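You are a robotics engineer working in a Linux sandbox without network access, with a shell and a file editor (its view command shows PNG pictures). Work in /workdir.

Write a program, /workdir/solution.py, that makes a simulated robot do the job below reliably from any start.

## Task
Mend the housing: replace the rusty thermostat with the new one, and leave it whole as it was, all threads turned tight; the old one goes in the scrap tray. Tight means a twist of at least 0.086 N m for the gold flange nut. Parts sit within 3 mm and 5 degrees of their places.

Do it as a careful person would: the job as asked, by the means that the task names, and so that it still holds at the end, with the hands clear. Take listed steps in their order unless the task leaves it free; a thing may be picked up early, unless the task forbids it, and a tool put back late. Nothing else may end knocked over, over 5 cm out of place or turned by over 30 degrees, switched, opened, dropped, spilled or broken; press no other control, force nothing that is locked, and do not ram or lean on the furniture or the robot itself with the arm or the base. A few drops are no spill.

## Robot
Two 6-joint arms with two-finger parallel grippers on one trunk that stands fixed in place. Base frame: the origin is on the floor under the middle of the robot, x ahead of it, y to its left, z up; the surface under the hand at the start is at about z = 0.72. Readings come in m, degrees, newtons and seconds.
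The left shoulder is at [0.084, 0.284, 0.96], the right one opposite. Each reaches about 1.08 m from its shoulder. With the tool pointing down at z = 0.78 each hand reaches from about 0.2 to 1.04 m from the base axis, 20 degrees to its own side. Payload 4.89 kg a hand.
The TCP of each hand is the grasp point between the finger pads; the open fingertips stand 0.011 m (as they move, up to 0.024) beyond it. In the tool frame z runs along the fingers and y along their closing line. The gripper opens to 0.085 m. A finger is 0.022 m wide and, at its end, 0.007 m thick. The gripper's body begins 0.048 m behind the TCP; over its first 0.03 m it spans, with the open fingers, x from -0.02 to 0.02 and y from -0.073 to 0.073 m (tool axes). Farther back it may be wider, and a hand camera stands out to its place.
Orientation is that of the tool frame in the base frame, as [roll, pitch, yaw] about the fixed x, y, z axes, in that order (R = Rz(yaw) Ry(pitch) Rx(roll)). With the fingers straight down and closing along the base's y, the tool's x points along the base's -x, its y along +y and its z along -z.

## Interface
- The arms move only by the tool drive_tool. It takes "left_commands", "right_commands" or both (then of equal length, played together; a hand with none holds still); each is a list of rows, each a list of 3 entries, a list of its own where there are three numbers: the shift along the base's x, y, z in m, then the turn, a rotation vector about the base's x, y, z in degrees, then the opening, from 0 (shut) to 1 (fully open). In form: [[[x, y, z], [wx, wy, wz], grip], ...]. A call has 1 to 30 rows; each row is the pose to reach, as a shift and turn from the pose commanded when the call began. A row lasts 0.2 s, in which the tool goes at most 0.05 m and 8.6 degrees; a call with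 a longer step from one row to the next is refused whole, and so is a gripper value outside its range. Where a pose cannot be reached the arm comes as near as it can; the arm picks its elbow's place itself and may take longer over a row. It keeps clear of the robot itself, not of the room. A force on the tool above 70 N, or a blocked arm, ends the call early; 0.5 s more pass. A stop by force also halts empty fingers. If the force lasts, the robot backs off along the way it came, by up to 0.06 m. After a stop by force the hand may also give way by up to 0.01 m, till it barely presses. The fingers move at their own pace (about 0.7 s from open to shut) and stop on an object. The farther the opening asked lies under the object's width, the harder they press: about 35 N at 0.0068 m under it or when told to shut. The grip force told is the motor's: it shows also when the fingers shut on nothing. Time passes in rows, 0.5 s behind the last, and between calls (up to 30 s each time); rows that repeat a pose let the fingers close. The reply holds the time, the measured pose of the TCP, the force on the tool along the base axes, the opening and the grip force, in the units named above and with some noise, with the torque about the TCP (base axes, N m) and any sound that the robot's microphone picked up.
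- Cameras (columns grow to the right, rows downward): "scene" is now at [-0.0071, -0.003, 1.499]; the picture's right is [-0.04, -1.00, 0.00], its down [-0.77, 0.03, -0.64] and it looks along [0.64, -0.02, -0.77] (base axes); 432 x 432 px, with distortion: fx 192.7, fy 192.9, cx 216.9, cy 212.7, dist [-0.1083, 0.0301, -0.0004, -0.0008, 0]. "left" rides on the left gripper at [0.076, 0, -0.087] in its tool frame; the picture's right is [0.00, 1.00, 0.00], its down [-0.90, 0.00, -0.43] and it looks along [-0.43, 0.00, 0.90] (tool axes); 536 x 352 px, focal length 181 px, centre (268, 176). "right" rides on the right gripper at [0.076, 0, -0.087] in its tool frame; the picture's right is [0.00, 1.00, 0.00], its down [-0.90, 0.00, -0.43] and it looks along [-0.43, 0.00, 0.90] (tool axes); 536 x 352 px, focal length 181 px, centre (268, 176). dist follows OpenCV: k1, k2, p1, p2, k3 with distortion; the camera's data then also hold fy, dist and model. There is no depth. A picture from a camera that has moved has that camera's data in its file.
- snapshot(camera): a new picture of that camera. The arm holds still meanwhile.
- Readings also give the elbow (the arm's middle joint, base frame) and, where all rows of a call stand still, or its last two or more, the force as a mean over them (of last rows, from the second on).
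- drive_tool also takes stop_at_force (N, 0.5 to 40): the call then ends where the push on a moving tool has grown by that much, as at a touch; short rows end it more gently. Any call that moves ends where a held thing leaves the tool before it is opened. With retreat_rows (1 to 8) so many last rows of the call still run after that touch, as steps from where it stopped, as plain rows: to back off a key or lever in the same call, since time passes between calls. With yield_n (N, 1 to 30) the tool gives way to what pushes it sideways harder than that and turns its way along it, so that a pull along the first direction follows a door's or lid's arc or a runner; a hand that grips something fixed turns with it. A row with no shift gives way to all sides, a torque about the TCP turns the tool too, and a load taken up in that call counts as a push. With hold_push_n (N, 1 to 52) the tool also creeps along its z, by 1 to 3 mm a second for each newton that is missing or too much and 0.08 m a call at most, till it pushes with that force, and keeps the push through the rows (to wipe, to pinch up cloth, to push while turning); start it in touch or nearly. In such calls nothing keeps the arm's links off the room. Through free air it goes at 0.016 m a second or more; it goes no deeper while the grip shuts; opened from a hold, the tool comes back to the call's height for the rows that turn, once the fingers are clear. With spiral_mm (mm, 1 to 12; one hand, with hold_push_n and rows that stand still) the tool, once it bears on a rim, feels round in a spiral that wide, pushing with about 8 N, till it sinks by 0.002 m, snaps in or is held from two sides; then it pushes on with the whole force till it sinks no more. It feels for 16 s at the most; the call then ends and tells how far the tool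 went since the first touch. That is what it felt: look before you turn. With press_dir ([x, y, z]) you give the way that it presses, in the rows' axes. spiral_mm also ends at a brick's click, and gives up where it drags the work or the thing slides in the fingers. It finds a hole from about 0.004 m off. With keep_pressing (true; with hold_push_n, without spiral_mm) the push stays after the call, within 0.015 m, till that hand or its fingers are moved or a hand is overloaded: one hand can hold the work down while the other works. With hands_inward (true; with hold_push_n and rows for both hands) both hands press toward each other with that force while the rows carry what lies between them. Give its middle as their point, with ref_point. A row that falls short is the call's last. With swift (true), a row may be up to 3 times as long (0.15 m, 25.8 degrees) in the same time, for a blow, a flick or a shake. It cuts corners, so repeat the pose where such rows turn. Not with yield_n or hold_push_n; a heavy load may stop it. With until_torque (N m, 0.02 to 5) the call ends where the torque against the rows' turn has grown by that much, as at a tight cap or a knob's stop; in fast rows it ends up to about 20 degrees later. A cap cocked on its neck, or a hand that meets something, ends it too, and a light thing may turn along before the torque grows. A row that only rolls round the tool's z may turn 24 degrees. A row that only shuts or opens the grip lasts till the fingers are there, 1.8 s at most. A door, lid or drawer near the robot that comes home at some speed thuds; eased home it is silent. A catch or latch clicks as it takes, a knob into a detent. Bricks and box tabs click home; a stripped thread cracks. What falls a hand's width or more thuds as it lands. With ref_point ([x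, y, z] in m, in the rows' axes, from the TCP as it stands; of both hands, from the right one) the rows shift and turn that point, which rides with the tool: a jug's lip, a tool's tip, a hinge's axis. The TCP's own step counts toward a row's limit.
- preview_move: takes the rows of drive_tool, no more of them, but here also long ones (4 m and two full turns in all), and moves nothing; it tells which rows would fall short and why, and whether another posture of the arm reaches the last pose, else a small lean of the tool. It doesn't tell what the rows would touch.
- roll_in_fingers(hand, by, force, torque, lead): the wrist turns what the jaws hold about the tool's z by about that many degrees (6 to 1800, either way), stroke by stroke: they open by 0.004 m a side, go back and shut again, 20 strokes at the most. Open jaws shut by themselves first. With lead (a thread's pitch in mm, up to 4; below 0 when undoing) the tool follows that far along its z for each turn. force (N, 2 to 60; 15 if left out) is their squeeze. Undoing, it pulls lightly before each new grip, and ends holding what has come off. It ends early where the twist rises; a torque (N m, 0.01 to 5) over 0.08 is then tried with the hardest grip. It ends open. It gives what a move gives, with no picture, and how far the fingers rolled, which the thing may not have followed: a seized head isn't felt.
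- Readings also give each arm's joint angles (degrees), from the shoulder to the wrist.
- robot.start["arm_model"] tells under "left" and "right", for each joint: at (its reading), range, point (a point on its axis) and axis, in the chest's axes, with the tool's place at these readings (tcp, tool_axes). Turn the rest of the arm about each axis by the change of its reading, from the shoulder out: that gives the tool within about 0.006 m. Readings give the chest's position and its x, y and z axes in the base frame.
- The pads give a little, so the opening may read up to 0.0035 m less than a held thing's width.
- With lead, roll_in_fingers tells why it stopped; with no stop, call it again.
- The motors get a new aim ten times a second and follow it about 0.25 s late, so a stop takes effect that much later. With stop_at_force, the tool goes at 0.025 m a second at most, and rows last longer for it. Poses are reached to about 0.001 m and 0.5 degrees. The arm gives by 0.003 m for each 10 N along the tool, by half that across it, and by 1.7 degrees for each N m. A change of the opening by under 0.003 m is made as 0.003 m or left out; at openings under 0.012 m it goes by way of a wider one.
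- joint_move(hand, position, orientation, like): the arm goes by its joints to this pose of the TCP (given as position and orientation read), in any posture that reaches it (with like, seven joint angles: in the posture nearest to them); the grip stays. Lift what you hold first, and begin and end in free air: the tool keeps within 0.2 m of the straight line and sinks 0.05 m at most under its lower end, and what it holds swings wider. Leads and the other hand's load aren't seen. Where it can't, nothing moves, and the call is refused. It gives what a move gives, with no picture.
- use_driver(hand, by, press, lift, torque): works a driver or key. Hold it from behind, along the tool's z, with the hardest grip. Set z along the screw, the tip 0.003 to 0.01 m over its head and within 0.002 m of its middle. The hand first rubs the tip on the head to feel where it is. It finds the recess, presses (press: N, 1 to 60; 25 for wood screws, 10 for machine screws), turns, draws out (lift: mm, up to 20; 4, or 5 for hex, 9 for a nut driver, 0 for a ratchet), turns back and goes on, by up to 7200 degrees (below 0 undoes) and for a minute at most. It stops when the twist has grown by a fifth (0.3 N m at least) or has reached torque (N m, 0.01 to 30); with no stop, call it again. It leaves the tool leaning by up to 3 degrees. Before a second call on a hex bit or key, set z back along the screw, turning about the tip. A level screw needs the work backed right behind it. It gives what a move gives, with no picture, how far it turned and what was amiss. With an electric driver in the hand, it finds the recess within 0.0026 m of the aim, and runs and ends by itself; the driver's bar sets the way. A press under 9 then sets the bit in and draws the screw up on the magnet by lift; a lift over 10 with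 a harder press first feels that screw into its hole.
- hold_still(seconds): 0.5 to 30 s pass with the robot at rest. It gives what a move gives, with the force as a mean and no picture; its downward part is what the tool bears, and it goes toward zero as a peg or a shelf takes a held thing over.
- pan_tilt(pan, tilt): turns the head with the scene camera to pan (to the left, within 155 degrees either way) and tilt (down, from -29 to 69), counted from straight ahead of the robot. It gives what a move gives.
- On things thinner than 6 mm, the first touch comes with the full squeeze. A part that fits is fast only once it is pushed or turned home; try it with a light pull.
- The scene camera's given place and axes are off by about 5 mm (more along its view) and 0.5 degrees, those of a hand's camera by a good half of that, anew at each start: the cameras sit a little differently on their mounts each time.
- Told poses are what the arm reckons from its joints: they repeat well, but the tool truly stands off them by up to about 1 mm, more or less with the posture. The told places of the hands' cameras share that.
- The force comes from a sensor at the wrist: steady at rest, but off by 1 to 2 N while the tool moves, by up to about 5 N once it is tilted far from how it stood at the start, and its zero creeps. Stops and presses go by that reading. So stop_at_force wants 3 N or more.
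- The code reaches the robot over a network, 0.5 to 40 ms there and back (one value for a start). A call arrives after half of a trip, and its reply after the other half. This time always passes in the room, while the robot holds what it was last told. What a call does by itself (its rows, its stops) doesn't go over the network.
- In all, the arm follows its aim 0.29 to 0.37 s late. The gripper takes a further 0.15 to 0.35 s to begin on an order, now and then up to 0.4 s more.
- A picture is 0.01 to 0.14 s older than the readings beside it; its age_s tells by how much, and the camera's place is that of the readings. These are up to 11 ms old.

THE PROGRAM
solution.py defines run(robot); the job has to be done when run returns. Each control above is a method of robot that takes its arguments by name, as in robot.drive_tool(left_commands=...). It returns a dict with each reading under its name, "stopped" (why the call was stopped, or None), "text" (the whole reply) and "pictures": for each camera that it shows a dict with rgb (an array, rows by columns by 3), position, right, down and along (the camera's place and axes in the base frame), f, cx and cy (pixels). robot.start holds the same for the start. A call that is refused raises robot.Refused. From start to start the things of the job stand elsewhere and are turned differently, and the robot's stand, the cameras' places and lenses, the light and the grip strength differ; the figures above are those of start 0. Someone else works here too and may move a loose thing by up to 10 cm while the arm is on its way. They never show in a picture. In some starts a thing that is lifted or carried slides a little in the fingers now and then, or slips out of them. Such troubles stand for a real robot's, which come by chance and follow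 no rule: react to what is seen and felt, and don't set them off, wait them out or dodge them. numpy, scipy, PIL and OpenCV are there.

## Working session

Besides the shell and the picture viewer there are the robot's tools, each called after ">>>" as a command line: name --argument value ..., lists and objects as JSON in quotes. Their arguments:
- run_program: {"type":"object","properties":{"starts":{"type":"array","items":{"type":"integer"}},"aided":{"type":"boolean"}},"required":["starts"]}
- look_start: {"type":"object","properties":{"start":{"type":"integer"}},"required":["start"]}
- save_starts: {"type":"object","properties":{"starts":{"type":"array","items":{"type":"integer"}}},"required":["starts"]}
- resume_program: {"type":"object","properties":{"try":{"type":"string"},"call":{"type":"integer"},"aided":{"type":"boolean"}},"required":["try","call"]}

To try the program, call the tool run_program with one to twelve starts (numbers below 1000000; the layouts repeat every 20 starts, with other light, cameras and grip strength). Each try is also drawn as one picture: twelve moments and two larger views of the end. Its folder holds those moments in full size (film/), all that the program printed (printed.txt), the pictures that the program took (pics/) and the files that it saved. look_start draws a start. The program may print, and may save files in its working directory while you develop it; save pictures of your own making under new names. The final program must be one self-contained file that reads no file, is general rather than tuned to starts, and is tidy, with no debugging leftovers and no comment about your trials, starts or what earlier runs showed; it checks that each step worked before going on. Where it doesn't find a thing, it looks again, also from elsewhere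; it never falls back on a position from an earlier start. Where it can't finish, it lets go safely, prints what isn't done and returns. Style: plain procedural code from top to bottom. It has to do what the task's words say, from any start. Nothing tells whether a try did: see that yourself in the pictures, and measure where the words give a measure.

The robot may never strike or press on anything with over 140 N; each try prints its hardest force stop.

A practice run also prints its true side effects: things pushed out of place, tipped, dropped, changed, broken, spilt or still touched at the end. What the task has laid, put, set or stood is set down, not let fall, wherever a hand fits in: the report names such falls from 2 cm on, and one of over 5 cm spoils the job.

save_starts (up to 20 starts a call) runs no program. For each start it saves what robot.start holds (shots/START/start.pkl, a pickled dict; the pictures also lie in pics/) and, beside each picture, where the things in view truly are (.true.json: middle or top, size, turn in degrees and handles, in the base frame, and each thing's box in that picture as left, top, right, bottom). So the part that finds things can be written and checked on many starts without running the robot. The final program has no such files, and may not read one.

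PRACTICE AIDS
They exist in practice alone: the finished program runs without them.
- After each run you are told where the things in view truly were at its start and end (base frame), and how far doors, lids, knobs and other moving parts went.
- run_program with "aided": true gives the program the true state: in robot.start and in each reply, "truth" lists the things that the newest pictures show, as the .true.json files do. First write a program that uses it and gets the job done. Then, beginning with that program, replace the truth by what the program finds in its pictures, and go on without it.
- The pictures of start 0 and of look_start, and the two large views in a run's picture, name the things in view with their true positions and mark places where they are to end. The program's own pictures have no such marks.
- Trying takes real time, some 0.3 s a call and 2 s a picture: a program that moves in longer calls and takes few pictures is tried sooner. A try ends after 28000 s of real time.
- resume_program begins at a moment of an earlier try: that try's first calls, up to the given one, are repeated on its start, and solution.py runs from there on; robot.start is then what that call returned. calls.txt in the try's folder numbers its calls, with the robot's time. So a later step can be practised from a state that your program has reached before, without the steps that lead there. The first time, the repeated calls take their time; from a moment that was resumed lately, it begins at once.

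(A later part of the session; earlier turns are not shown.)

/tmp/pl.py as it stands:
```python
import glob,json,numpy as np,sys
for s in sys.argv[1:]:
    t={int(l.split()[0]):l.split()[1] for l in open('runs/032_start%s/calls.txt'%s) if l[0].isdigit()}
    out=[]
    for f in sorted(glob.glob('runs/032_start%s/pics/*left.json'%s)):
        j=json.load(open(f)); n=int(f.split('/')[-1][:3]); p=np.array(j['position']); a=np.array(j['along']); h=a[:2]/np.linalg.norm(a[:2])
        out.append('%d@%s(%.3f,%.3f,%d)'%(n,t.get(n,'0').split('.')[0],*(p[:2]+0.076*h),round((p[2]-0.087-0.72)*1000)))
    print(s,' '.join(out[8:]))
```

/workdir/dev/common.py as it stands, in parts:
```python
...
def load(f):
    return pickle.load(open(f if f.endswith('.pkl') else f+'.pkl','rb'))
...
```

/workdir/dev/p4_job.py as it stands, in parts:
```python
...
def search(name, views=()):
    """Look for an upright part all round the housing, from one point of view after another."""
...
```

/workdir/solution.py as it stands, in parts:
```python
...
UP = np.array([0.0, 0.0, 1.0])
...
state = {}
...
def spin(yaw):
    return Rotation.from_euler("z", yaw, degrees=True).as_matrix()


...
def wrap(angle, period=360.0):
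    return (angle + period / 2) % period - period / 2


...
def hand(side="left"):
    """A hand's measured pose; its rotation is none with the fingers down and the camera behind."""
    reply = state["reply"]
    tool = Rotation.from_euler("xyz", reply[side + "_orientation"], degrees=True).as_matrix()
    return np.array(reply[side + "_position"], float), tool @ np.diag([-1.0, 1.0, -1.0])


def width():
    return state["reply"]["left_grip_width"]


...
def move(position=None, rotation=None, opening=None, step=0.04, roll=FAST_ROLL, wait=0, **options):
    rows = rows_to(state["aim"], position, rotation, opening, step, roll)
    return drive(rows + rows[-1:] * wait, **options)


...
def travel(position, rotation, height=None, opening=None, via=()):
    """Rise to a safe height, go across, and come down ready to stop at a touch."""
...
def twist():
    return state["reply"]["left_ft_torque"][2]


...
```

```bash
cd /workdir && python3 /tmp/pl.py 302 | tr ' ' '\n' | awk '{printf "%s ", $0}' | cut -c1-2600; echo; python3 - <<'E'
import json,glob,numpy as np
for f in sorted(glob.glob('runs/032_start302/pics/*left.json'))[:9]:
    j=json.load(open(f)); p=np.array(j['position']); a=np.array(j['along']); h=a[:2]/np.linalg.norm(a[:2])
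    print(f[-13:-10],np.round(p[:2]+0.076*h,3),round((p[2]-0.807)*1000),end=' | ')
E
echo; sed -n '149,158p;212,220p' runs/032_start307/calls.txt | tr '\n' ';'; cat > /tmp/m.py <<'E'
import cv2,numpy as np,sys
ims=[]
for a in sys.argv[2:]:
    s,n=a.split(':'); im=cv2.imread('runs/032_start%s/pics/%03d_left.png'%(s,int(n)))[20:300,100:436].copy()
    cv2.putText(im,a,(4,16),0,0.55,(255,255,255),2); ims.append(im)
while len(ims)%4: ims.append(ims[0]*0)
cv2.imwrite(sys.argv[1],np.vstack([np.hstack(ims[i:i+4]) for i in range(0,len(ims),4)]))
E
python3 /tmp/m.py pics/rec307.png 307:149 307:158 307:171 307:191 307:212 307:220 307:233 307:243
```

```text
302 111@311(0.632,0.272,160) 113@312(0.632,0.272,160) 117@317(0.640,0.262,58) 119@320(0.640,0.263,57) 121@324(0.639,0.262,57) 124@333(0.640,0.262,58) 127@340(0.565,0.110,290) 135@370(0.552,0.228,172) 142@379(0.668,0.147,135) 144@403(0.668,0.148,135) 154@419(0.512,0.043,166) 160@445(0.786,0.144,170) 162@448(0.786,0.144,170) 164@451(0.786,0.144,170) 166@474(0.786,0.144,170) 169@477(0.787,0.145,164) 171@486(0.787,0.146,164) 173@494(0.786,0.145,164) 175@498(0.787,0.144,164) 184@526(0.787,0.146,170) 186@529(0.787,0.146,170) 189@531(0.786,0.145,170) 191@534(0.787,0.145,170) 194@555(0.787,0.146,164) 196@556(0.786,0.146,164) 198@560(0.787,0.146,165) 200@563(0.787,0.145,165) 214@588(0.424,0.103,160) 216@591(0.424,0.104,160) 218@595(0.423,0.103,160) 220@598(0.423,0.103,160) 224@606(0.424,0.105,95) 226@609(0.424,0.105,95) 228@611(0.423,0.104,95) 230@613(0.425,0.104,95) 234@622(0.424,0.104,121) 236@625(0.424,0.104,101) 248@646(0.667,0.148,130) 250@650(0.668,0.149,130) 254@656(0.552,0.228,120) 256@659(0.552,0.228,100) 263@673(0.668,0.148,172) 269@682(0.667,0.148,159) 271@685(0.668,0.149,159) 275@693(0.476,0.155,87) 277@696(0.476,0.157,67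) 280@716(0.494,0.168,87) 282@722(0.494,0.169,67) 284@724(0.565,0.109,290) 287@730(0.595,0.368,87) 289@752(0.596,0.369,67) 291@759(0.565,0.109,289) 295@767(0.595,0.368,87) 297@775(0.596,0.369,67) 299@777(0.565,0.110,290) 303@783(0.596,0.368,88) 305@786(0.597,0.368,68) 307@789(0.566,0.109,290) 310@814(0.596,0.368,88) 312@817(0.596,0.368,68) 315@822(0.566,0.109,290) 317@844(0.597,0.367,160) 319@848(0.597,0.368,160) 321@850(0.596,0.367,160) 323@853(0.596,0.366,160) 327@861(0.567,0.183,56) 329@864(0.566,0.184,56) 331@866(0.565,0.184,56) 333@868(0.566,0.183,56) 347@896(0.561,0.240,160) 349@899(0.562,0.241,160) 351@907(0.561,0.240,160) 353@915(0.561,0.240,160) 357@930(0.563,0.240,58) 359@938(0.563,0.241,58) 361@945(0.562,0.240,57) 363@952(0.562,0.240,57) 366@957(0.562,0.240,87) 368@959(0.562,0.241,67) 425@1082(0.639,0.262,87) 427@1090(0.639,0.263,66) 

000 [0.564 0.446] 302 | 004 [0.619 0.06 ] 330 | 006 [0.561 0.117] 289 | 016 [0.665 0.152] 159 | 018 [0.664 0.153] 160 | 020 [0.665 0.153] 159 | 106 [0.632 0.272] 160 | 109 [0.632 0.272] 160 | 111 [0.632 0.272] 160 | 
149 365.5 s drive_tool;150 371.3 s drive_tool;151 374.3 s drive_tool;152 380.2 s drive_tool;153 384.0 s drive_tool;154 384.0 s snapshot;155 386.8 s drive_tool;156 386.8 s snapshot;157 389.6 s drive_tool;158 389.6 s snapshot;212 531.4 s drive_tool;213 533.4 s drive_tool;214 533.4 s snapshot;215 535.2 s drive_tool;216 535.2 s snapshot;217 538.7 s drive_tool;218 541.3 s drive_tool;219 541.4 s snapshot;220 542.8 s drive_tool;
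```

View /workdir/pics/rec307.png

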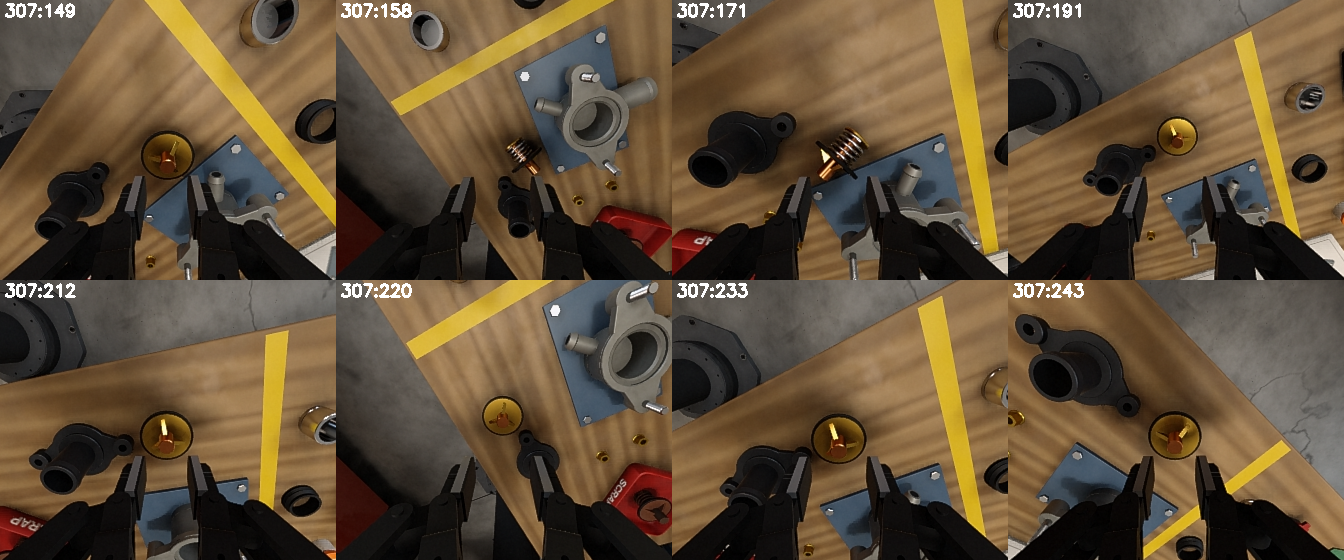

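```bash
cd /workdir && tail -1 runs/032_start311/calls.txt && cp dev/final_v2.py solution.py && cat >> solution.py <<'E'


def run(robot):
    state.update({"robot": robot, "reply": robot.start, "held": None, "bench": 0.72})
    state["aim"] = hand() + (0.024,)
    for xy, yaw in (((0.7035, 0.0417), -88), ((0.6329, -0.0290), -29)):
        p = np.array([*xy, 0.72 + 0.074 + 0.0272])
        a = -40 + wrap(yaw - 90 + 40, 60)
        travel(p + 0.025 * UP, spin(a), opening=0.024)
        move(p, step=0.004, stop_at_force=6, wait=2)
        zero = np.mean([robot.hold_still(seconds=1)["left_ft_torque"][2] for _ in range(3)])
        move(opening=0.0, wait=2)
        out = []
        for k in range(1, 8):
            move(rotation=spin(a - 2 * k), wait=3)
            out.append(round(twist() - zero, 2))
            if out[-1] > 0.13:
                break
        print(xy, "width", width(), "twist per 2 deg", out)
        move(opening=0.024)
        move(p + 0.06 * UP, step=0.02)
    print([(t["name"], t["centre"], t["yaw"]) for t in robot.snapshot(camera="left")["truth"] if "nut" in t["name"]])
E
```

```text
256 571.3 s drive_tool
```

>>> resume_program --try "032_start311" --call 256 --aided true

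```text
start 311: the program ran to its end; ended at 610 s after 24 calls; force stops 0; side effects: none; picture: runs/033_start311/film.png
truly, at the start (base frame, m): new thermostat middle [0.577, -0.127, 0.745], turned -158.0 degrees; coolant outlet middle [0.668, 0.006, 0.809], turned -135.0 degrees; gold flange nut middle [0.704, 0.042, 0.799], turned -135.0 degrees; gold flange nut middle [0.633, -0.029, 0.799], turned -135.0 degrees; scrap tray top [0.444, -0.025, 0.724], turned -132.0 degrees; leaflet middle [0.796, -0.224, 0.853], turned -120.0 degrees; piston middle [0.692, 0.199, 0.733], turned 135.0 degrees; inner pad middle [0.744, 0.252, 0.728], turned -45.0 degrees; scrap tray middle [0.444, -0.025, 0.735], turned -132.0 degrees; grease tub middle [0.884, 0.066, 0.732], turned -135.0 degrees
truly, at the end (base frame, m): coolant outlet middle [0.668, 0.006, 0.809], turned -135.0 degrees; gold flange nut middle [0.704, 0.042, 0.799], turned -91.0 degrees; gold flange nut middle [0.633, -0.029, 0.799], turned -33.0 degrees; rusty thermostat middle [0.443, -0.027, 0.749], turned -135.0 degrees; scrap tray top [0.444, -0.025, 0.724], turned -132.0 degrees; scrap tray middle [0.444, -0.025, 0.735], turned -132.0 degrees; dust boot middle [0.77, 0.115, 0.728], turned 135.0 degrees; leaflet middle [0.796, -0.224, 0.853], turned -120.0 degrees; piston middle [0.692, 0.199, 0.733], turned 135.0 degrees; grease tub middle [0.884, 0.066, 0.732], turned -135.0 degrees; outer pad middle [0.832, 0.163, 0.728], turned -43.0 degrees; inner pad middle [0.744, 0.252, 0.728], turned -45.0 degrees; green box inner wall middle [0.872, 0.238, 0.721], turned to -0.0 degrees (shut 90.0, open 0.0); green box wall top middle [0.891, 0.257, 0.721], turned to -0.0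 degrees (shut 90.0, open 0.0); green box front wall middle [0.91, 0.277, 0.721], turned to -0.0 degrees (shut 90.0, open 0.0)
truly, parts that move: green box inner wall turns from 90 (shut) to 0 (open) degrees: -0 at the start, -0 to -0 on the way, -0 at the end; green box wall top turns from 90 (shut) to 0 (open) degrees: -0 at the start, -0 to -0 on the way, -0 at the end; green box left front ear turns from 90 (shut) to 0 (open) degrees: -0 at the start, -0 to -0 on the way, -0 at the end; green box front wall turns from 90 (shut) to 0 (open) degrees: -0 at the start, -0 to -0 on the way, -0 at the end; green box right front ear turns from 90 (shut) to 0 (open) degrees: -0 at the start, -0 to -0 on the way, -0 at the end
(0.7035, 0.0417) width 0.0133 twist per 2 deg [np.float64(0.11), np.float64(0.2)]
(0.6329, -0.029) width 0.0133 twist per 2 deg [np.float64(0.13), np.float64(0.09), np.float64(0.15)]
[('gold flange nut', [0.704, 0.042, 0.799], -91.0), ('gold flange nut', [0.633, -0.029, 0.799], -33.0)]
```

```bash
cd /workdir && cp dev/final_v2.py solution.py && cmp solution.py runs/032_start311/solution.py && echo restored
```

```text
restored
```

```bash
cd /workdir && python3 - <<'E'
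import glob,re,numpy as np
rows=[]
for d in sorted(glob.glob('runs/022_start*')+glob.glob('runs/027_start*')+glob.glob('runs/020_start*')):
    L=[l for l in open(d+'/log.txt') if l.startswith('#') and ' Tz ' in l]
    i=0
    while i<len(L):
        if 'tighten' in L[i].split()[2]:
            j=i
            while j<len(L) and 'tighten' in L[j].split()[2]: j+=1
            if j<len(L) and L[j].split()[2].endswith('screw_on'):
                idle=[float(re.search(r'Tz (\S+)',l).group(1)) for l in L[max(0,i-20):i] if 'regrip' in l]
                z=np.median(idle)
                g=float(re.search(r' g (\S+)',L[i]).group(1))
                print(d[5:],'g%.0f'%g,' '.join('%.0f:%.2f'%(float(re.search(r' y(\S+)',l).group(1)),float(re.search(r'Tz (\S+)',l).group(1))-z) for l in L[i-1:j]))
            i=j
        else: i+=1
E
```

```text
020_start51 g35 65:-0.12 63:0.03 60:0.10 58:0.09 56:0.14 54:0.11 52:0.20
020_start51 g34 71:-0.10 68:0.07 66:0.08 64:0.12 62:0.10 60:0.11 58:0.16 56:0.13
020_start52 g34 67:-0.09 65:0.07 63:0.08 60:0.11 58:0.16 56:0.18
020_start52 g34 68:-0.12 66:0.04 64:0.09 61:0.11 59:0.10 56:0.20
020_start56 g21 68:-0.10 66:0.06 63:0.11 61:0.12 58:0.11 56:0.15 55:0.14 53:0.13 52:0.19
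020_start56 g21 67:-0.16 65:0.05 62:0.08 60:0.08 58:0.15 56:0.12 55:0.15 54:0.11
020_start57 g20 62:-0.16 60:0.05 58:0.13 57:0.13 56:0.16 54:0.17
020_start57 g21 67:-0.13 65:0.08 62:0.09 60:0.13 59:0.14 58:0.21
020_start58 g43 64:-0.12 62:0.10 60:0.12 58:0.10 56:0.17 55:0.17
020_start58 g43 68:-0.12 66:0.09 64:0.07 62:0.10 59:0.13 58:0.12 57:0.18
022_start123 g24 67:-0.10 66:0.10 63:0.12 62:0.09 60:0.14 58:0.09 56:0.15 54:0.13 53:0.18
022_start123 g24 69:-0.11 68:0.06 65:0.09 63:0.11 60:0.13 59:0.12 58:0.15 56:0.19
022_start124 g36 65:-0.11 63:0.07 61:0.13 59:0.10 57:0.13 56:0.15 55:0.16
022_start124 g36 54:-0.09 52:0.06 49:0.09 46:0.15 45:0.16
022_start125 g27 64:-0.11 62:0.07 60:0.11 58:0.12 56:0.12 55:0.14 54:0.15
022_start125 g27 70:-0.10 68:0.05 65:0.06 63:0.11 60:0.11 58:0.18
022_start126 g41 66:-0.10 64:0.08 62:0.08 60:0.11 57:0.11 55:0.15 53:0.19
022_start126 g41 70:-0.09 67:0.07 65:0.08 62:0.10 60:0.11 58:0.14 56:0.16
022_start127 g41 66:-0.12 64:0.07 61:0.09 59:0.10 57:0.13 55:0.12 54:0.14
022_start127 g40 10:-0.12 7:0.10 5:0.10 3:0.14 1:0.14 0:0.18
022_start128 g21 66:-0.12 64:0.08 62:0.10 60:0.13 58:0.12 57:0.15 56:0.16
022_start128 g21 68:-0.15 66:0.08 64:0.09 61:0.11 59:0.15 58:0.16
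022_start129 g31 68:-0.10 66:0.05 63:0.09 60:0.10 58:0.10 56:0.15 54:0.14
022_start129 g31 64:-0.15 62:0.06 60:0.13 58:0.14 57:0.16
022_start130 g34 66:-0.10 64:0.06 62:0.07 59:0.12 57:0.12 54:0.21
022_start130 g34 68:-0.12 65:0.05 63:0.09 61:0.10 58:0.14 57:0.13 56:0.21
027_start201 g39 66:-0.11 64:0.07 62:0.14 60:0.13 59:0.12 58:0.14
027_start201 g38 69:-0.10 66:0.08 64:0.16 63:0.11 60:0.18 59:0.15
027_start22 g39 68:-0.09 66:0.05 63:0.04 61:0.07 58:0.12 57:0.10 55:0.16 53:0.16
027_start22 g39 64:-0.11 62:0.10 60:0.09 57:0.20
```

>>> run_program --starts '[312,313,314,315,316,317,318,319]'

```text
start 312: the program ran to its end; ended at 601 s after 273 calls; force stops 0; side effects: none; picture: runs/034_start312/film.png
truly, at the start (base frame, m): new thermostat middle [0.659, -0.006, 0.745], turned 84.0 degrees; coolant outlet middle [0.739, 0.148, 0.809], turned -135.0 degrees; gold flange nut middle [0.774, 0.183, 0.799], turned -135.0 degrees; gold flange nut middle [0.704, 0.112, 0.799], turned -135.0 degrees; scrap tray top [0.542, -0.117, 0.724], turned -142.0 degrees; scrap tray middle [0.542, -0.117, 0.735], turned -142.0 degrees; piston middle [0.762, 0.341, 0.733], turned 135.0 degrees; leaflet middle [0.864, -0.213, 0.853], turned -129.0 degrees; inner pad middle [0.815, 0.393, 0.728], turned -45.0 degrees; dust boot middle [0.841, 0.257, 0.728], turned 135.0 degrees
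truly, at the end (base frame, m): coolant outlet middle [0.739, 0.147, 0.809], turned -135.0 degrees; gold flange nut middle [0.774, 0.183, 0.799], turned -30.0 degrees; gold flange nut middle [0.704, 0.112, 0.799], turned -32.0 degrees; rusty thermostat middle [0.544, -0.119, 0.749], turned -135.0 degrees; scrap tray top [0.542, -0.117, 0.724], turned -142.0 degrees; dust boot middle [0.841, 0.257, 0.728], turned 135.0 degrees; piston middle [0.762, 0.341, 0.733], turned 135.0 degrees; outer pad middle [0.903, 0.305, 0.728], turned -43.0 degrees; grease tub middle [0.955, 0.208, 0.732], turned -135.0 degrees; inner pad middle [0.815, 0.393, 0.728], turned -45.0 degrees; green box inner wall middle [0.943, 0.38, 0.721], turned to -0.0 degrees (shut 90.0, open 0.0); green box wall top middle [0.962, 0.399, 0.721], turned to -0.0 degrees (shut 90.0, open 0.0); green box front wall middle [0.981, 0.418, 0.721], turned to -0.0 degrees (shut 90.0, open 0.0); green box right front ear middle [1.069, 0.328, 0.721], turned to -0.0 degrees (shut 90.0, open 0.0); green box left front ear middle [0.891, 0.506, 0.721], turned to -0.0 degrees (shut 90.0, open 0.0)
truly, parts that move: green box inner wall turns from 90 (shut) to 0 (open) degrees: -0 at the start, -0 to -0 on the way, -0 at the end; green box wall top turns from 90 (shut) to 0 (open) degrees: -0 at the start, -0 to -0 on the way, -0 at the end; green box left front ear turns from 90 (shut) to 0 (open) degrees: -0 at the start, -0 to -0 on the way, -0 at the end; green box front wall turns from 90 (shut) to 0 (open) degrees: -0 at the start, -0 to -0 on the way, -0 at the end; green box right front ear turns from 90 (shut) to 0 (open) degrees: -0 at the start, -0 to -0 on the way, -0 at the end
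The housing is mended.

start 313: the program ran to its end; ended at 572 s after 237 calls; force stops 0; side effects: none; picture: runs/034_start313/film.png
truly, at the start (base frame, m): new thermostat middle [0.503, 0.147, 0.745], turned 177.0 degrees; coolant outlet middle [0.633, 0.042, 0.809], turned -135.0 degrees; gold flange nut middle [0.668, 0.077, 0.799], turned -135.0 degrees; gold flange nut middle [0.598, 0.006, 0.799], turned -135.0 degrees; scrap tray top [0.444, -0.054, 0.724], turned 102.0 degrees; leaflet middle [0.768, -0.276, 0.853], turned -138.0 degrees; scrap tray middle [0.444, -0.054, 0.735], turned 102.0 degrees; piston middle [0.656, 0.235, 0.733], turned 135.0 degrees; inner pad middle [0.708, 0.287, 0.728], turned -45.0 degrees; dust boot middle [0.735, 0.151, 0.728], turned 135.0 degrees
truly, at the end (base frame, m): coolant outlet middle [0.633, 0.041, 0.809], turned -135.0 degrees; gold flange nut middle [0.668, 0.077, 0.799], turned -30.0 degrees; gold flange nut middle [0.598, 0.006, 0.799], turned -32.0 degrees; rusty thermostat middle [0.444, -0.058, 0.749], turned -135.0 degrees; scrap tray top [0.444, -0.054, 0.724], turned 102.0 degrees; dust boot middle [0.735, 0.151, 0.728], turned 135.0 degrees; piston middle [0.656, 0.235, 0.733], turned 135.0 degrees; outer pad middle [0.797, 0.199, 0.728], turned -43.0 degrees; grease tub middle [0.849, 0.102, 0.732], turned -135.0 degrees; inner pad middle [0.708, 0.287, 0.728], turned -45.0 degrees; scrap tray middle [0.444, -0.054, 0.735], turned 102.0 degrees; green box inner wall middle [0.837, 0.274, 0.721], turned to -0.0 degrees (shut 90.0, open 0.0); green box wall top middle [0.856, 0.293, 0.721], turned to -0.0 degrees (shut 90.0, open 0.0); leaflet middle [0.768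, -0.276, 0.853], turned -138.0 degrees; green box front wall middle [0.875, 0.312, 0.721], turned to -0.0 degrees (shut 90.0, open 0.0); green box right front ear middle [0.963, 0.222, 0.721], turned to -0.0 degrees (shut 90.0, open 0.0)
truly, parts that move: green box inner wall turns from 90 (shut) to 0 (open) degrees: -0 at the start, -0 to -0 on the way, -0 at the end; green box wall top turns from 90 (shut) to 0 (open) degrees: -0 at the start, -0 to -0 on the way, -0 at the end; green box left front ear turns from 90 (shut) to 0 (open) degrees: -0 at the start, -0 to -0 on the way, -0 at the end; green box front wall turns from 90 (shut) to 0 (open) degrees: -0 at the start, -0 to -0 on the way, -0 at the end; green box right front ear turns from 90 (shut) to 0 (open) degrees: -0 at the start, -0 to -0 on the way, -0 at the end
The housing is mended.

start 314: the program ran to its end; ended at 576 s after 239 calls; force stops 0; side effects: none; picture: runs/034_start314/film.png
truly, at the start (base frame, m): new thermostat middle [0.498, 0.154, 0.745], turned 129.0 degrees; coolant outlet middle [0.704, 0.112, 0.809], turned -135.0 degrees; gold flange nut middle [0.739, 0.148, 0.799], turned -135.0 degrees; gold flange nut middle [0.668, 0.077, 0.799], turned -135.0 degrees; scrap tray top [0.501, -0.026, 0.724], turned -116.0 degrees; leaflet middle [0.766, -0.121, 0.853], turned -124.0 degrees; inner pad middle [0.779, 0.358, 0.728], turned -45.0 degrees; piston middle [0.727, 0.305, 0.733], turned 135.0 degrees; green box left front ear middle [0.856, 0.47, 0.721], turned to -0.0 degrees (shut 90.0, open 0.0); scrap tray middle [0.501, -0.026, 0.735], turned -116.0 degrees; dust boot middle [0.805, 0.221, 0.728], turned 135.0 degrees; outer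 pad middle [0.868, 0.269, 0.728], turned -43.0 degrees; green box inner wall middle [0.907, 0.345, 0.721], turned to -0.0 degrees (shut 90.0, open 0.0); green box wall top middle [0.926, 0.364, 0.721], turned to -0.0 degrees (shut 90.0, open 0.0); green box left side middle [0.928, 0.543, 0.721], turned to 0.0 degrees (shut 90.0, open 0.0); green box front wall middle [0.946, 0.383, 0.721], turned to -0.0 degrees (shut 90.0, open 0.0)
truly, at the end (base frame, m): coolant outlet middle [0.704, 0.112, 0.809], turned -135.0 degrees; gold flange nut middle [0.739, 0.148, 0.799], turned -30.0 degrees; gold flange nut middle [0.668, 0.077, 0.799], turned -33.0 degrees; rusty thermostat middle [0.503, -0.028, 0.749], turned -135.0 degrees; scrap tray top [0.501, -0.026, 0.724], turned -116.0 degrees; dust boot middle [0.805, 0.221, 0.728], turned 135.0 degrees; piston middle [0.727, 0.305, 0.733], turned 135.0 degrees; outer pad middle [0.868, 0.269, 0.728], turned -43.0 degrees; grease tub middle [0.919, 0.173, 0.732], turned -135.0 degrees; leaflet middle [0.766, -0.121, 0.853], turned -124.0 degrees; inner pad middle [0.779, 0.358, 0.728], turned -45.0 degrees; green box inner wall middle [0.907, 0.345, 0.721], turned to -0.0 degrees (shut 90.0, open 0.0); green box wall top middle [0.926, 0.364, 0.721], turned to -0.0 degrees (shut 90.0, open 0.0); scrap tray middle [0.501, -0.026, 0.735], turned -116.0 degrees; green box front wall middle [0.946, 0.383, 0.721], turned to -0.0 degrees (shut 90.0, open 0.0); green box right front ear middle [1.033, 0.293, 0.721], turned to -0.0 degrees (shut 90.0, open 0.0)
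truly, parts that move: green box left front ear turns from 90 (shut) to 0 (open) degrees: -0 at the start, -0 to -0 on the way, -0 at the end; green box inner wall turns from 90 (shut) to 0 (open) degrees: -0 at the start, -0 to -0 on the way, -0 at the end; green box wall top turns from 90 (shut) to 0 (open) degrees: -0 at the start, -0 to -0 on the way, -0 at the end; green box left side turns from 90 (shut) to 0 (open) degrees: 0 at the start, 0 to 0 on the way, 0 at the end; green box front wall turns from 90 (shut) to 0 (open) degrees: -0 at the start, -0 to -0 on the way, -0 at the end; green box right front ear turns from 90 (shut) to 0 (open) degrees: -0 at the start, -0 to -0 on the way, -0 at the end
The housing is mended.

start 315: the program ran to its end; ended at 562 s after 239 calls; force stops 0; side effects: none; picture: runs/034_start315/film.png
truly, at the start (base frame, m): new thermostat middle [0.597, -0.037, 0.745], turned -82.0 degrees; coolant outlet middle [0.704, 0.042, 0.809], turned -135.0 degrees; gold flange nut middle [0.739, 0.077, 0.799], turned -135.0 degrees; gold flange nut middle [0.668, 0.006, 0.799], turned -135.0 degrees; scrap tray top [0.546, -0.179, 0.724], turned 95.0 degrees; leaflet middle [0.778, -0.271, 0.853], turned -130.0 degrees; piston middle [0.727, 0.235, 0.733], turned 135.0 degrees; scrap tray middle [0.546, -0.179, 0.735], turned 95.0 degrees; inner pad middle [0.779, 0.287, 0.728], turned -45.0 degrees; dust boot middle [0.805, 0.151, 0.728], turned 135.0 degrees; outer pad middle [0.868, 0.199, 0.728], turned -43.0 degrees
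truly, at the end (base frame, m): coolant outlet middle [0.704, 0.041, 0.809], turned -135.0 degrees; gold flange nut middle [0.739, 0.077, 0.799], turned -31.0 degrees; gold flange nut middle [0.668, 0.006, 0.799], turned -33.0 degrees; rusty thermostat middle [0.545, -0.178, 0.749], turned -135.0 degrees; scrap tray top [0.546, -0.179, 0.724], turned 95.0 degrees; dust boot middle [0.805, 0.151, 0.728], turned 135.0 degrees; piston middle [0.727, 0.235, 0.733], turned 135.0 degrees; outer pad middle [0.868, 0.199, 0.728], turned -43.0 degrees; grease tub middle [0.919, 0.102, 0.732], turned -135.0 degrees; inner pad middle [0.779, 0.287, 0.728], turned -45.0 degrees; green box inner wall middle [0.907, 0.274, 0.721], turned to -0.0 degrees (shut 90.0, open 0.0); leaflet middle [0.778, -0.271, 0.853], turned -130.0 degrees; green box wall top middle [0.926, 0.293, 0.721], turned to -0.0 degrees (shut 90.0, open 0.0); green box front wall middle [0.946, 0.312, 0.721], turned to -0.0 degrees (shut 90.0, open 0.0); scrap tray middle [0.546, -0.179, 0.735], turned 95.0 degrees; green box right front ear middle [1.033, 0.222, 0.721], turned to -0.0 degrees (shut 90.0, open 0.0)
truly, parts that move: green box inner wall turns from 90 (shut) to 0 (open) degrees: -0 at the start, -0 to -0 on the way, -0 at the end; green box wall top turns from 90 (shut) to 0 (open) degrees: -0 at the start, -0 to -0 on the way, -0 at the end; green box left front ear turns from 90 (shut) to 0 (open) degrees: -0 at the start, -0 to -0 on the way, -0 at the end; green box front wall turns from 90 (shut) to 0 (open) degrees: -0 at the start, -0 to -0 on the way, -0 at the end; green box right front ear turns from 90 (shut) to 0 (open) degrees: -0 at the start, -0 to -0 on the way, -0 at the end
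The housing is mended.

start 316: the program ran to its end; ended at 570 s after 241 calls; force stops 0; side effects: none; picture: runs/034_start316/film.png
truly, at the start (base frame, m): new thermostat middle [0.515, 0.017, 0.745], turned -95.0 degrees; coolant outlet middle [0.668, 0.006, 0.809], turned -135.0 degrees; gold flange nut middle [0.704, 0.042, 0.799], turned -135.0 degrees; gold flange nut middle [0.633, -0.029, 0.799], turned -135.0 degrees; scrap tray top [0.442, -0.109, 0.724], turned 49.0 degrees; leaflet middle [0.728, -0.313, 0.853], turned -127.0 degrees; piston middle [0.692, 0.199, 0.733], turned 135.0 degrees; scrap tray middle [0.442, -0.109, 0.735], turned 49.0 degrees; inner pad middle [0.744, 0.252, 0.728], turned -45.0 degrees; dust boot middle [0.77, 0.115, 0.728], turned 135.0 degrees
truly, at the end (base frame, m): coolant outlet middle [0.669, 0.006, 0.809], turned -135.0 degrees; gold flange nut middle [0.704, 0.042, 0.799], turned -32.0 degrees; gold flange nut middle [0.633, -0.029, 0.799], turned -32.0 degrees; rusty thermostat middle [0.443, -0.11, 0.749], turned -135.0 degrees; scrap tray top [0.442, -0.109, 0.724], turned 49.0 degrees; dust boot middle [0.77, 0.115, 0.728], turned 135.0 degrees; piston middle [0.692, 0.199, 0.733], turned 135.0 degrees; outer pad middle [0.832, 0.163, 0.728], turned -43.0 degrees; grease tub middle [0.884, 0.066, 0.732], turned -135.0 degrees; inner pad middle [0.744, 0.252, 0.728], turned -45.0 degrees; green box inner wall middle [0.872, 0.238, 0.721], turned to -0.0 degrees (shut 90.0, open 0.0); green box wall top middle [0.891, 0.257, 0.721], turned to -0.0 degrees (shut 90.0, open 0.0); leaflet middle [0.728, -0.313, 0.853], turned -127.0 degrees; scrap tray middle [0.442,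 -0.109, 0.735], turned 49.0 degrees; green box front wall middle [0.91, 0.277, 0.721], turned to -0.0 degrees (shut 90.0, open 0.0); green box right front ear middle [0.998, 0.187, 0.721], turned to -0.0 degrees (shut 90.0, open 0.0)
truly, parts that move: green box inner wall turns from 90 (shut) to 0 (open) degrees: -0 at the start, -0 to -0 on the way, -0 at the end; green box wall top turns from 90 (shut) to 0 (open) degrees: -0 at the start, -0 to -0 on the way, -0 at the end; green box left front ear turns from 90 (shut) to 0 (open) degrees: -0 at the start, -0 to -0 on the way, -0 at the end; green box front wall turns from 90 (shut) to 0 (open) degrees: -0 at the start, -0 to -0 on the way, -0 at the end; green box right front ear turns from 90 (shut) to 0 (open) degrees: -0 at the start, -0 to -0 on the way, -0 at the end
The housing is mended.

start 317: the program ran to its end; ended at 644 s after 270 calls; force stops 0; side effects: none; picture: runs/034_start317/film.png
truly, at the start (base frame, m): new thermostat middle [0.48, 0.042, 0.745], turned -145.0 degrees; coolant outlet middle [0.668, 0.006, 0.809], turned -135.0 degrees; gold flange nut middle [0.704, 0.042, 0.799], turned -135.0 degrees; gold flange nut middle [0.633, -0.029, 0.799], turned -135.0 degrees; scrap tray top [0.589, -0.165, 0.724], turned 50.0 degrees; leaflet middle [0.807, -0.276, 0.853], turned -128.0 degrees; scrap tray middle [0.589, -0.165, 0.735], turned 50.0 degrees; piston middle [0.692, 0.199, 0.733], turned 135.0 degrees; inner pad middle [0.744, 0.252, 0.728], turned -45.0 degrees; dust boot middle [0.77, 0.115, 0.728], turned 135.0 degrees; outer pad middle [0.832, 0.163, 0.728], turned -43.0 degrees; green box left front ear middle [0.82, 0.364, 0.721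], turned to -0.0 degrees (shut 90.0, open 0.0); green box inner wall middle [0.872, 0.238, 0.721], turned to -0.0 degrees (shut 90.0, open 0.0); green box wall top middle [0.891, 0.257, 0.721], turned to -0.0 degrees (shut 90.0, open 0.0); green box front wall middle [0.91, 0.277, 0.721], turned to -0.0 degrees (shut 90.0, open 0.0); grease tub middle [0.884, 0.066, 0.732], turned -135.0 degrees
truly, at the end (base frame, m): coolant outlet middle [0.668, 0.006, 0.809], turned -135.0 degrees; gold flange nut middle [0.704, 0.042, 0.799], turned -30.0 degrees; gold flange nut middle [0.633, -0.029, 0.799], turned -31.0 degrees; rusty thermostat middle [0.585, -0.162, 0.749], turned -135.0 degrees; scrap tray top [0.589, -0.165, 0.724], turned 50.0 degrees; dust boot middle [0.77, 0.115, 0.728], turned 135.0 degrees; piston middle [0.692, 0.199, 0.733], turned 135.0 degrees; outer pad middle [0.832, 0.163, 0.728], turned -43.0 degrees; grease tub middle [0.884, 0.066, 0.732], turned -135.0 degrees; inner pad middle [0.744, 0.252, 0.728], turned -45.0 degrees; scrap tray middle [0.589, -0.165, 0.735], turned 50.0 degrees; green box inner wall middle [0.872, 0.238, 0.721], turned to -0.0 degrees (shut 90.0, open 0.0); leaflet middle [0.807, -0.276, 0.853], turned -128.0 degrees; green box wall top middle [0.891, 0.257, 0.721], turned to -0.0 degrees (shut 90.0, open 0.0); green box front wall middle [0.91, 0.277, 0.721], turned to -0.0 degrees (shut 90.0, open 0.0); green box right front ear middle [0.998, 0.187, 0.721], turned to -0.0 degrees (shut 90.0, open 0.0)
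truly, parts that move: green box left front ear turns from 90 (shut) to 0 (open) degrees: -0 at the start, -0 to -0 on the way, -0 at the end; green box inner wall turns from 90 (shut) to 0 (open) degrees: -0 at the start, -0 to -0 on the way, -0 at the end; green box wall top turns from 90 (shut) to 0 (open) degrees: -0 at the start, -0 to -0 on the way, -0 at the end; green box front wall turns from 90 (shut) to 0 (open) degrees: -0 at the start, -0 to -0 on the way, -0 at the end; green box left side turns from 90 (shut) to 0 (open) degrees: 0 at the start, 0 to 0 on the way, 0 at the end; green box right front ear turns from 90 (shut) to 0 (open) degrees: -0 at the start, -0 to -0 on the way, -0 at the end
Looking for the outlet again.
The housing is mended.

start 318: the program ran to its end; ended at 569 s after 236 calls; force stops 0; side effects: none; picture: runs/034_start318/film.png
truly, at the start (base frame, m): new thermostat middle [0.594, 0.069, 0.745], turned -100.0 degrees; coolant outlet middle [0.739, 0.077, 0.809], turned -135.0 degrees; gold flange nut middle [0.774, 0.112, 0.799], turned -135.0 degrees; gold flange nut middle [0.704, 0.042, 0.799], turned -135.0 degrees; scrap tray top [0.491, -0.065, 0.724], turned -96.0 degrees; leaflet middle [0.774, -0.189, 0.853], turned -146.0 degrees; inner pad middle [0.815, 0.322, 0.728], turned -45.0 degrees; piston middle [0.762, 0.27, 0.733], turned 135.0 degrees; scrap tray middle [0.491, -0.065, 0.735], turned -96.0 degrees; green box left front ear middle [0.891, 0.435, 0.721], turned to -0.0 degrees (shut 90.0, open 0.0)
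truly, at the end (base frame, m): coolant outlet middle [0.739, 0.077, 0.809], turned -135.0 degrees; gold flange nut middle [0.774, 0.112, 0.799], turned -30.0 degrees; gold flange nut middle [0.704, 0.042, 0.799], turned -30.0 degrees; rusty thermostat middle [0.49, -0.064, 0.749], turned -135.0 degrees; scrap tray top [0.491, -0.065, 0.724], turned -96.0 degrees; dust boot middle [0.841, 0.186, 0.728], turned 135.0 degrees; piston middle [0.762, 0.27, 0.733], turned 135.0 degrees; outer pad middle [0.903, 0.234, 0.728], turned -43.0 degrees; grease tub middle [0.955, 0.137, 0.732], turned -135.0 degrees; inner pad middle [0.815, 0.322, 0.728], turned -45.0 degrees; leaflet middle [0.774, -0.189, 0.853], turned -146.0 degrees; green box inner wall middle [0.943, 0.309, 0.721], turned to -0.0 degrees (shut 90.0, open 0.0); green box wall top middle [0.962, 0.328, 0.721], turned to -0.0 degrees (shut 90.0, open 0.0); green box front wall middle [0.981, 0.348, 0.721], turned to -0.0 degrees (shut 90.0, open 0.0); scrap tray middle [0.491, -0.065, 0.735], turned -96.0 degrees; green box right front ear middle [1.069, 0.258, 0.721], turned to -0.0 degrees (shut 90.0, open 0.0)
truly, parts that move: green box left front ear turns from 90 (shut) to 0 (open) degrees: -0 at the start, -0 to -0 on the way, -0 at the end; green box inner wall turns from 90 (shut) to 0 (open) degrees: -0 at the start, -0 to -0 on the way, -0 at the end; green box wall top turns from 90 (shut) to 0 (open) degrees: -0 at the start, -0 to -0 on the way, -0 at the end; green box front wall turns from 90 (shut) to 0 (open) degrees: -0 at the start, -0 to -0 on the way, -0 at the end; green box right front ear turns from 90 (shut) to 0 (open) degrees: -0 at the start, -0 to -0 on the way, -0 at the end
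The housing is mended.

start 319: the program ran to its end; ended at 594 s after 244 calls; force stops 0; side effects: none; picture: runs/034_start319/film.png
truly, at the start (base frame, m): new thermostat middle [0.612, 0.127, 0.745], turned 49.0 degrees; coolant outlet middle [0.739, 0.077, 0.809], turned -135.0 degrees; gold flange nut middle [0.774, 0.112, 0.799], turned -135.0 degrees; gold flange nut middle [0.704, 0.042, 0.799], turned -135.0 degrees; scrap tray top [0.569, -0.041, 0.724], turned -140.0 degrees; scrap tray middle [0.569, -0.041, 0.735], turned -140.0 degrees; leaflet middle [0.777, -0.221, 0.853], turned -144.0 degrees; piston middle [0.762, 0.27, 0.733], turned 135.0 degrees; inner pad middle [0.815, 0.322, 0.728], turned -45.0 degrees; dust boot middle [0.841, 0.186, 0.728], turned 135.0 degrees
truly, at the end (base frame, m): coolant outlet middle [0.739, 0.077, 0.809], turned -135.0 degrees; gold flange nut middle [0.774, 0.112, 0.799], turned -33.0 degrees; gold flange nut middle [0.704, 0.042, 0.799], turned -34.0 degrees; rusty thermostat middle [0.568, -0.043, 0.749], turned -135.0 degrees; scrap tray top [0.569, -0.041, 0.724], turned -140.0 degrees; dust boot middle [0.841, 0.186, 0.728], turned 135.0 degrees; piston middle [0.762, 0.27, 0.733], turned 135.0 degrees; outer pad middle [0.903, 0.234, 0.728], turned -43.0 degrees; grease tub middle [0.955, 0.137, 0.732], turned -135.0 degrees; inner pad middle [0.815, 0.322, 0.728], turned -45.0 degrees; scrap tray middle [0.569, -0.041, 0.735], turned -140.0 degrees; leaflet middle [0.777, -0.221, 0.853], turned -144.0 degrees; green box inner wall middle [0.943, 0.309, 0.721], turned to -0.0 degrees (shut 90.0, open 0.0); green box wall top middle [0.962, 0.328, 0.721], turned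 to -0.0 degrees (shut 90.0, open 0.0); green box front wall middle [0.981, 0.348, 0.721], turned to -0.0 degrees (shut 90.0, open 0.0); green box right front ear middle [1.069, 0.258, 0.721], turned to -0.0 degrees (shut 90.0, open 0.0)
truly, parts that move: green box inner wall turns from 90 (shut) to 0 (open) degrees: -0 at the start, -0 to -0 on the way, -0 at the end; green box wall top turns from 90 (shut) to 0 (open) degrees: -0 at the start, -0 to -0 on the way, -0 at the end; green box left front ear turns from 90 (shut) to 0 (open) degrees: -0 at the start, -0 to -0 on the way, -0 at the end; green box front wall turns from 90 (shut) to 0 (open) degrees: -0 at the start, -0 to -0 on the way, -0 at the end; green box right front ear turns from 90 (shut) to 0 (open) degrees: -0 at the start, -0 to -0 on the way, -0 at the end; green box left side turns from 90 (shut) to 0 (open) degrees: 0 at the start, 0 to 0 on the way, 0 at the end
The housing is mended.
```

```bash
cd /workdir && python3 - <<'E'
import glob,json,cv2,numpy as np
cent={312:(.739,.148),313:(.633,.042),314:(.704,.112),315:(.704,.042),316:(.668,.006),317:(.668,.006),318:(.739,.077),319:(.739,.077)}
ims=[]
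for s,c in cent.items():
    best=None
    for f in sorted(glob.glob('runs/034_start%d/pics/*left.json'%s)):
        j=json.load(open(f)); p=np.array(j['position']); A=np.array([j['right'],j['down'],j['along']])
        if abs(p[2]-(0.72+0.130+0.087))<0.0035 and abs(np.hypot(p[0]-c[0],p[1]-c[1])-0.076)<0.005: best=(f,j,p,A)
    f,j,p,A=best
    l=A@(np.array([*c,0.78])-p); q=np.round(np.array([j['cx'],j['cy']])+j['f']*l[:2]/l[2]).astype(int)
    im=cv2.imread(f[:-5]+'.png')[q[1]-65:q[1]+45,q[0]-70:q[0]+70]
    im=cv2.resize(im,None,fx=2,fy=2,interpolation=cv2.INTER_CUBIC); cv2.putText(im,str(s),(4,16),0,0.55,(255,255,255),2); ims.append(im)
fs=sorted(glob.glob('runs/034_start317/pics/*left.json')); pos=[]
for f in fs:
    j=json.load(open(f)); p=np.array(j['position']); a=np.array(j['along']); h=a[:2]/np.linalg.norm(a[:2])
    pos.append((f,*(p[:2]+0.076*h),round((p[2]-0.807)*1000)))
print(' '.join('%s(%.3f,%.3f,%d)'%(f[-13:-10],x,y,z) for f,x,y,z in pos[5:]))
k=next(i for i in range(6,len(pos)-3) if all(abs(pos[i+m][3]-160)<3 and abs(pos[i+m][1]-pos[i][1])<.004 for m in range(4)))
for i in (k-1,k,k+1,k+2):
    im=cv2.resize(cv2.imread(pos[i][0][:-5]+'.png')[20:300,90:446],(280,220)); cv2.putText(im,'317:'+pos[i][0][-13:-10],(4,16),0,0.55,(255,255,255),2); ims.append(im)
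cv2.imwrite('pics/seats034.png',np.vstack([np.hstack(ims[i:i+4]) for i in (0,4,8)]))
E
cmp solution.py dev/final_v2.py && cmp solution.py runs/034_start319/solution.py && echo final-in-place
```

```text
019(0.668,0.007,159) 109(0.565,-0.032,290) 118(0.579,0.114,172) 125(0.667,0.006,134) 127(0.667,0.007,134) 138(0.583,-0.161,166) 145(0.481,0.041,121) 147(0.481,0.041,102) 161(0.668,0.006,129) 163(0.668,0.006,129) 166(0.580,0.114,119) 168(0.580,0.114,100) 177(0.581,0.114,159) 179(0.581,0.114,159) 181(0.580,0.113,159) 183(0.581,0.113,159) 187(0.576,0.107,97) 189(0.575,0.107,98) 191(0.575,0.107,97) 193(0.575,0.106,97) 197(0.574,0.107,119) 199(0.574,0.107,99) 206(0.667,0.006,172) 213(0.667,0.006,159) 215(0.667,0.007,159) 218(0.527,-0.030,85) 220(0.528,-0.030,66) 265(0.500,-0.090,86) 267(0.500,-0.090,66)
final-in-place
```

View /workdir/pics/seats034.png

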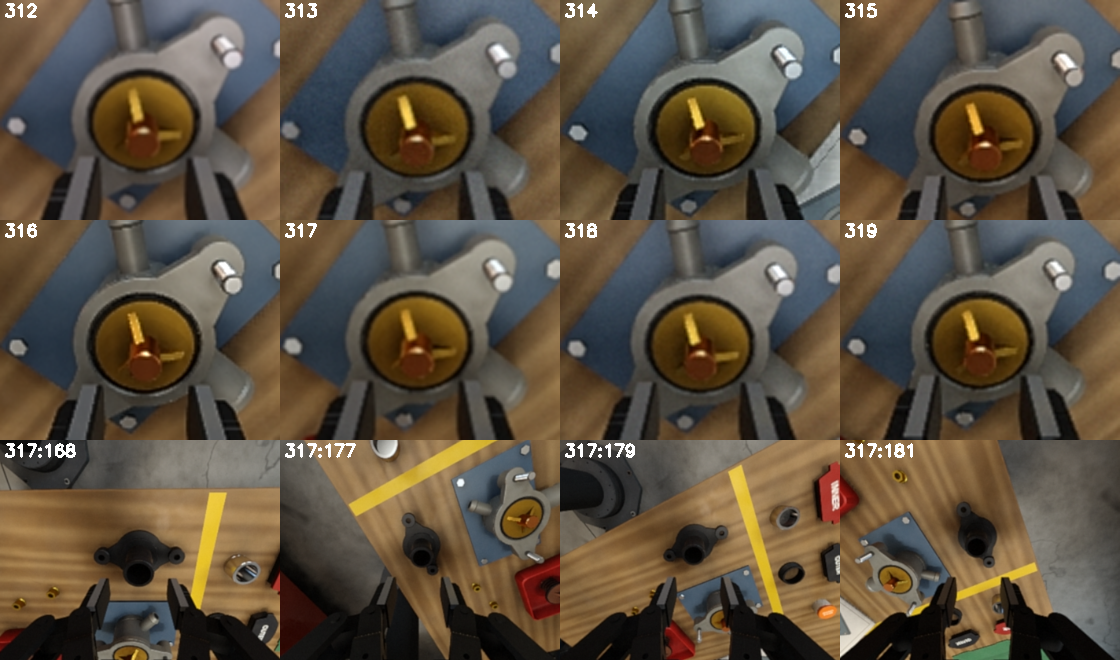

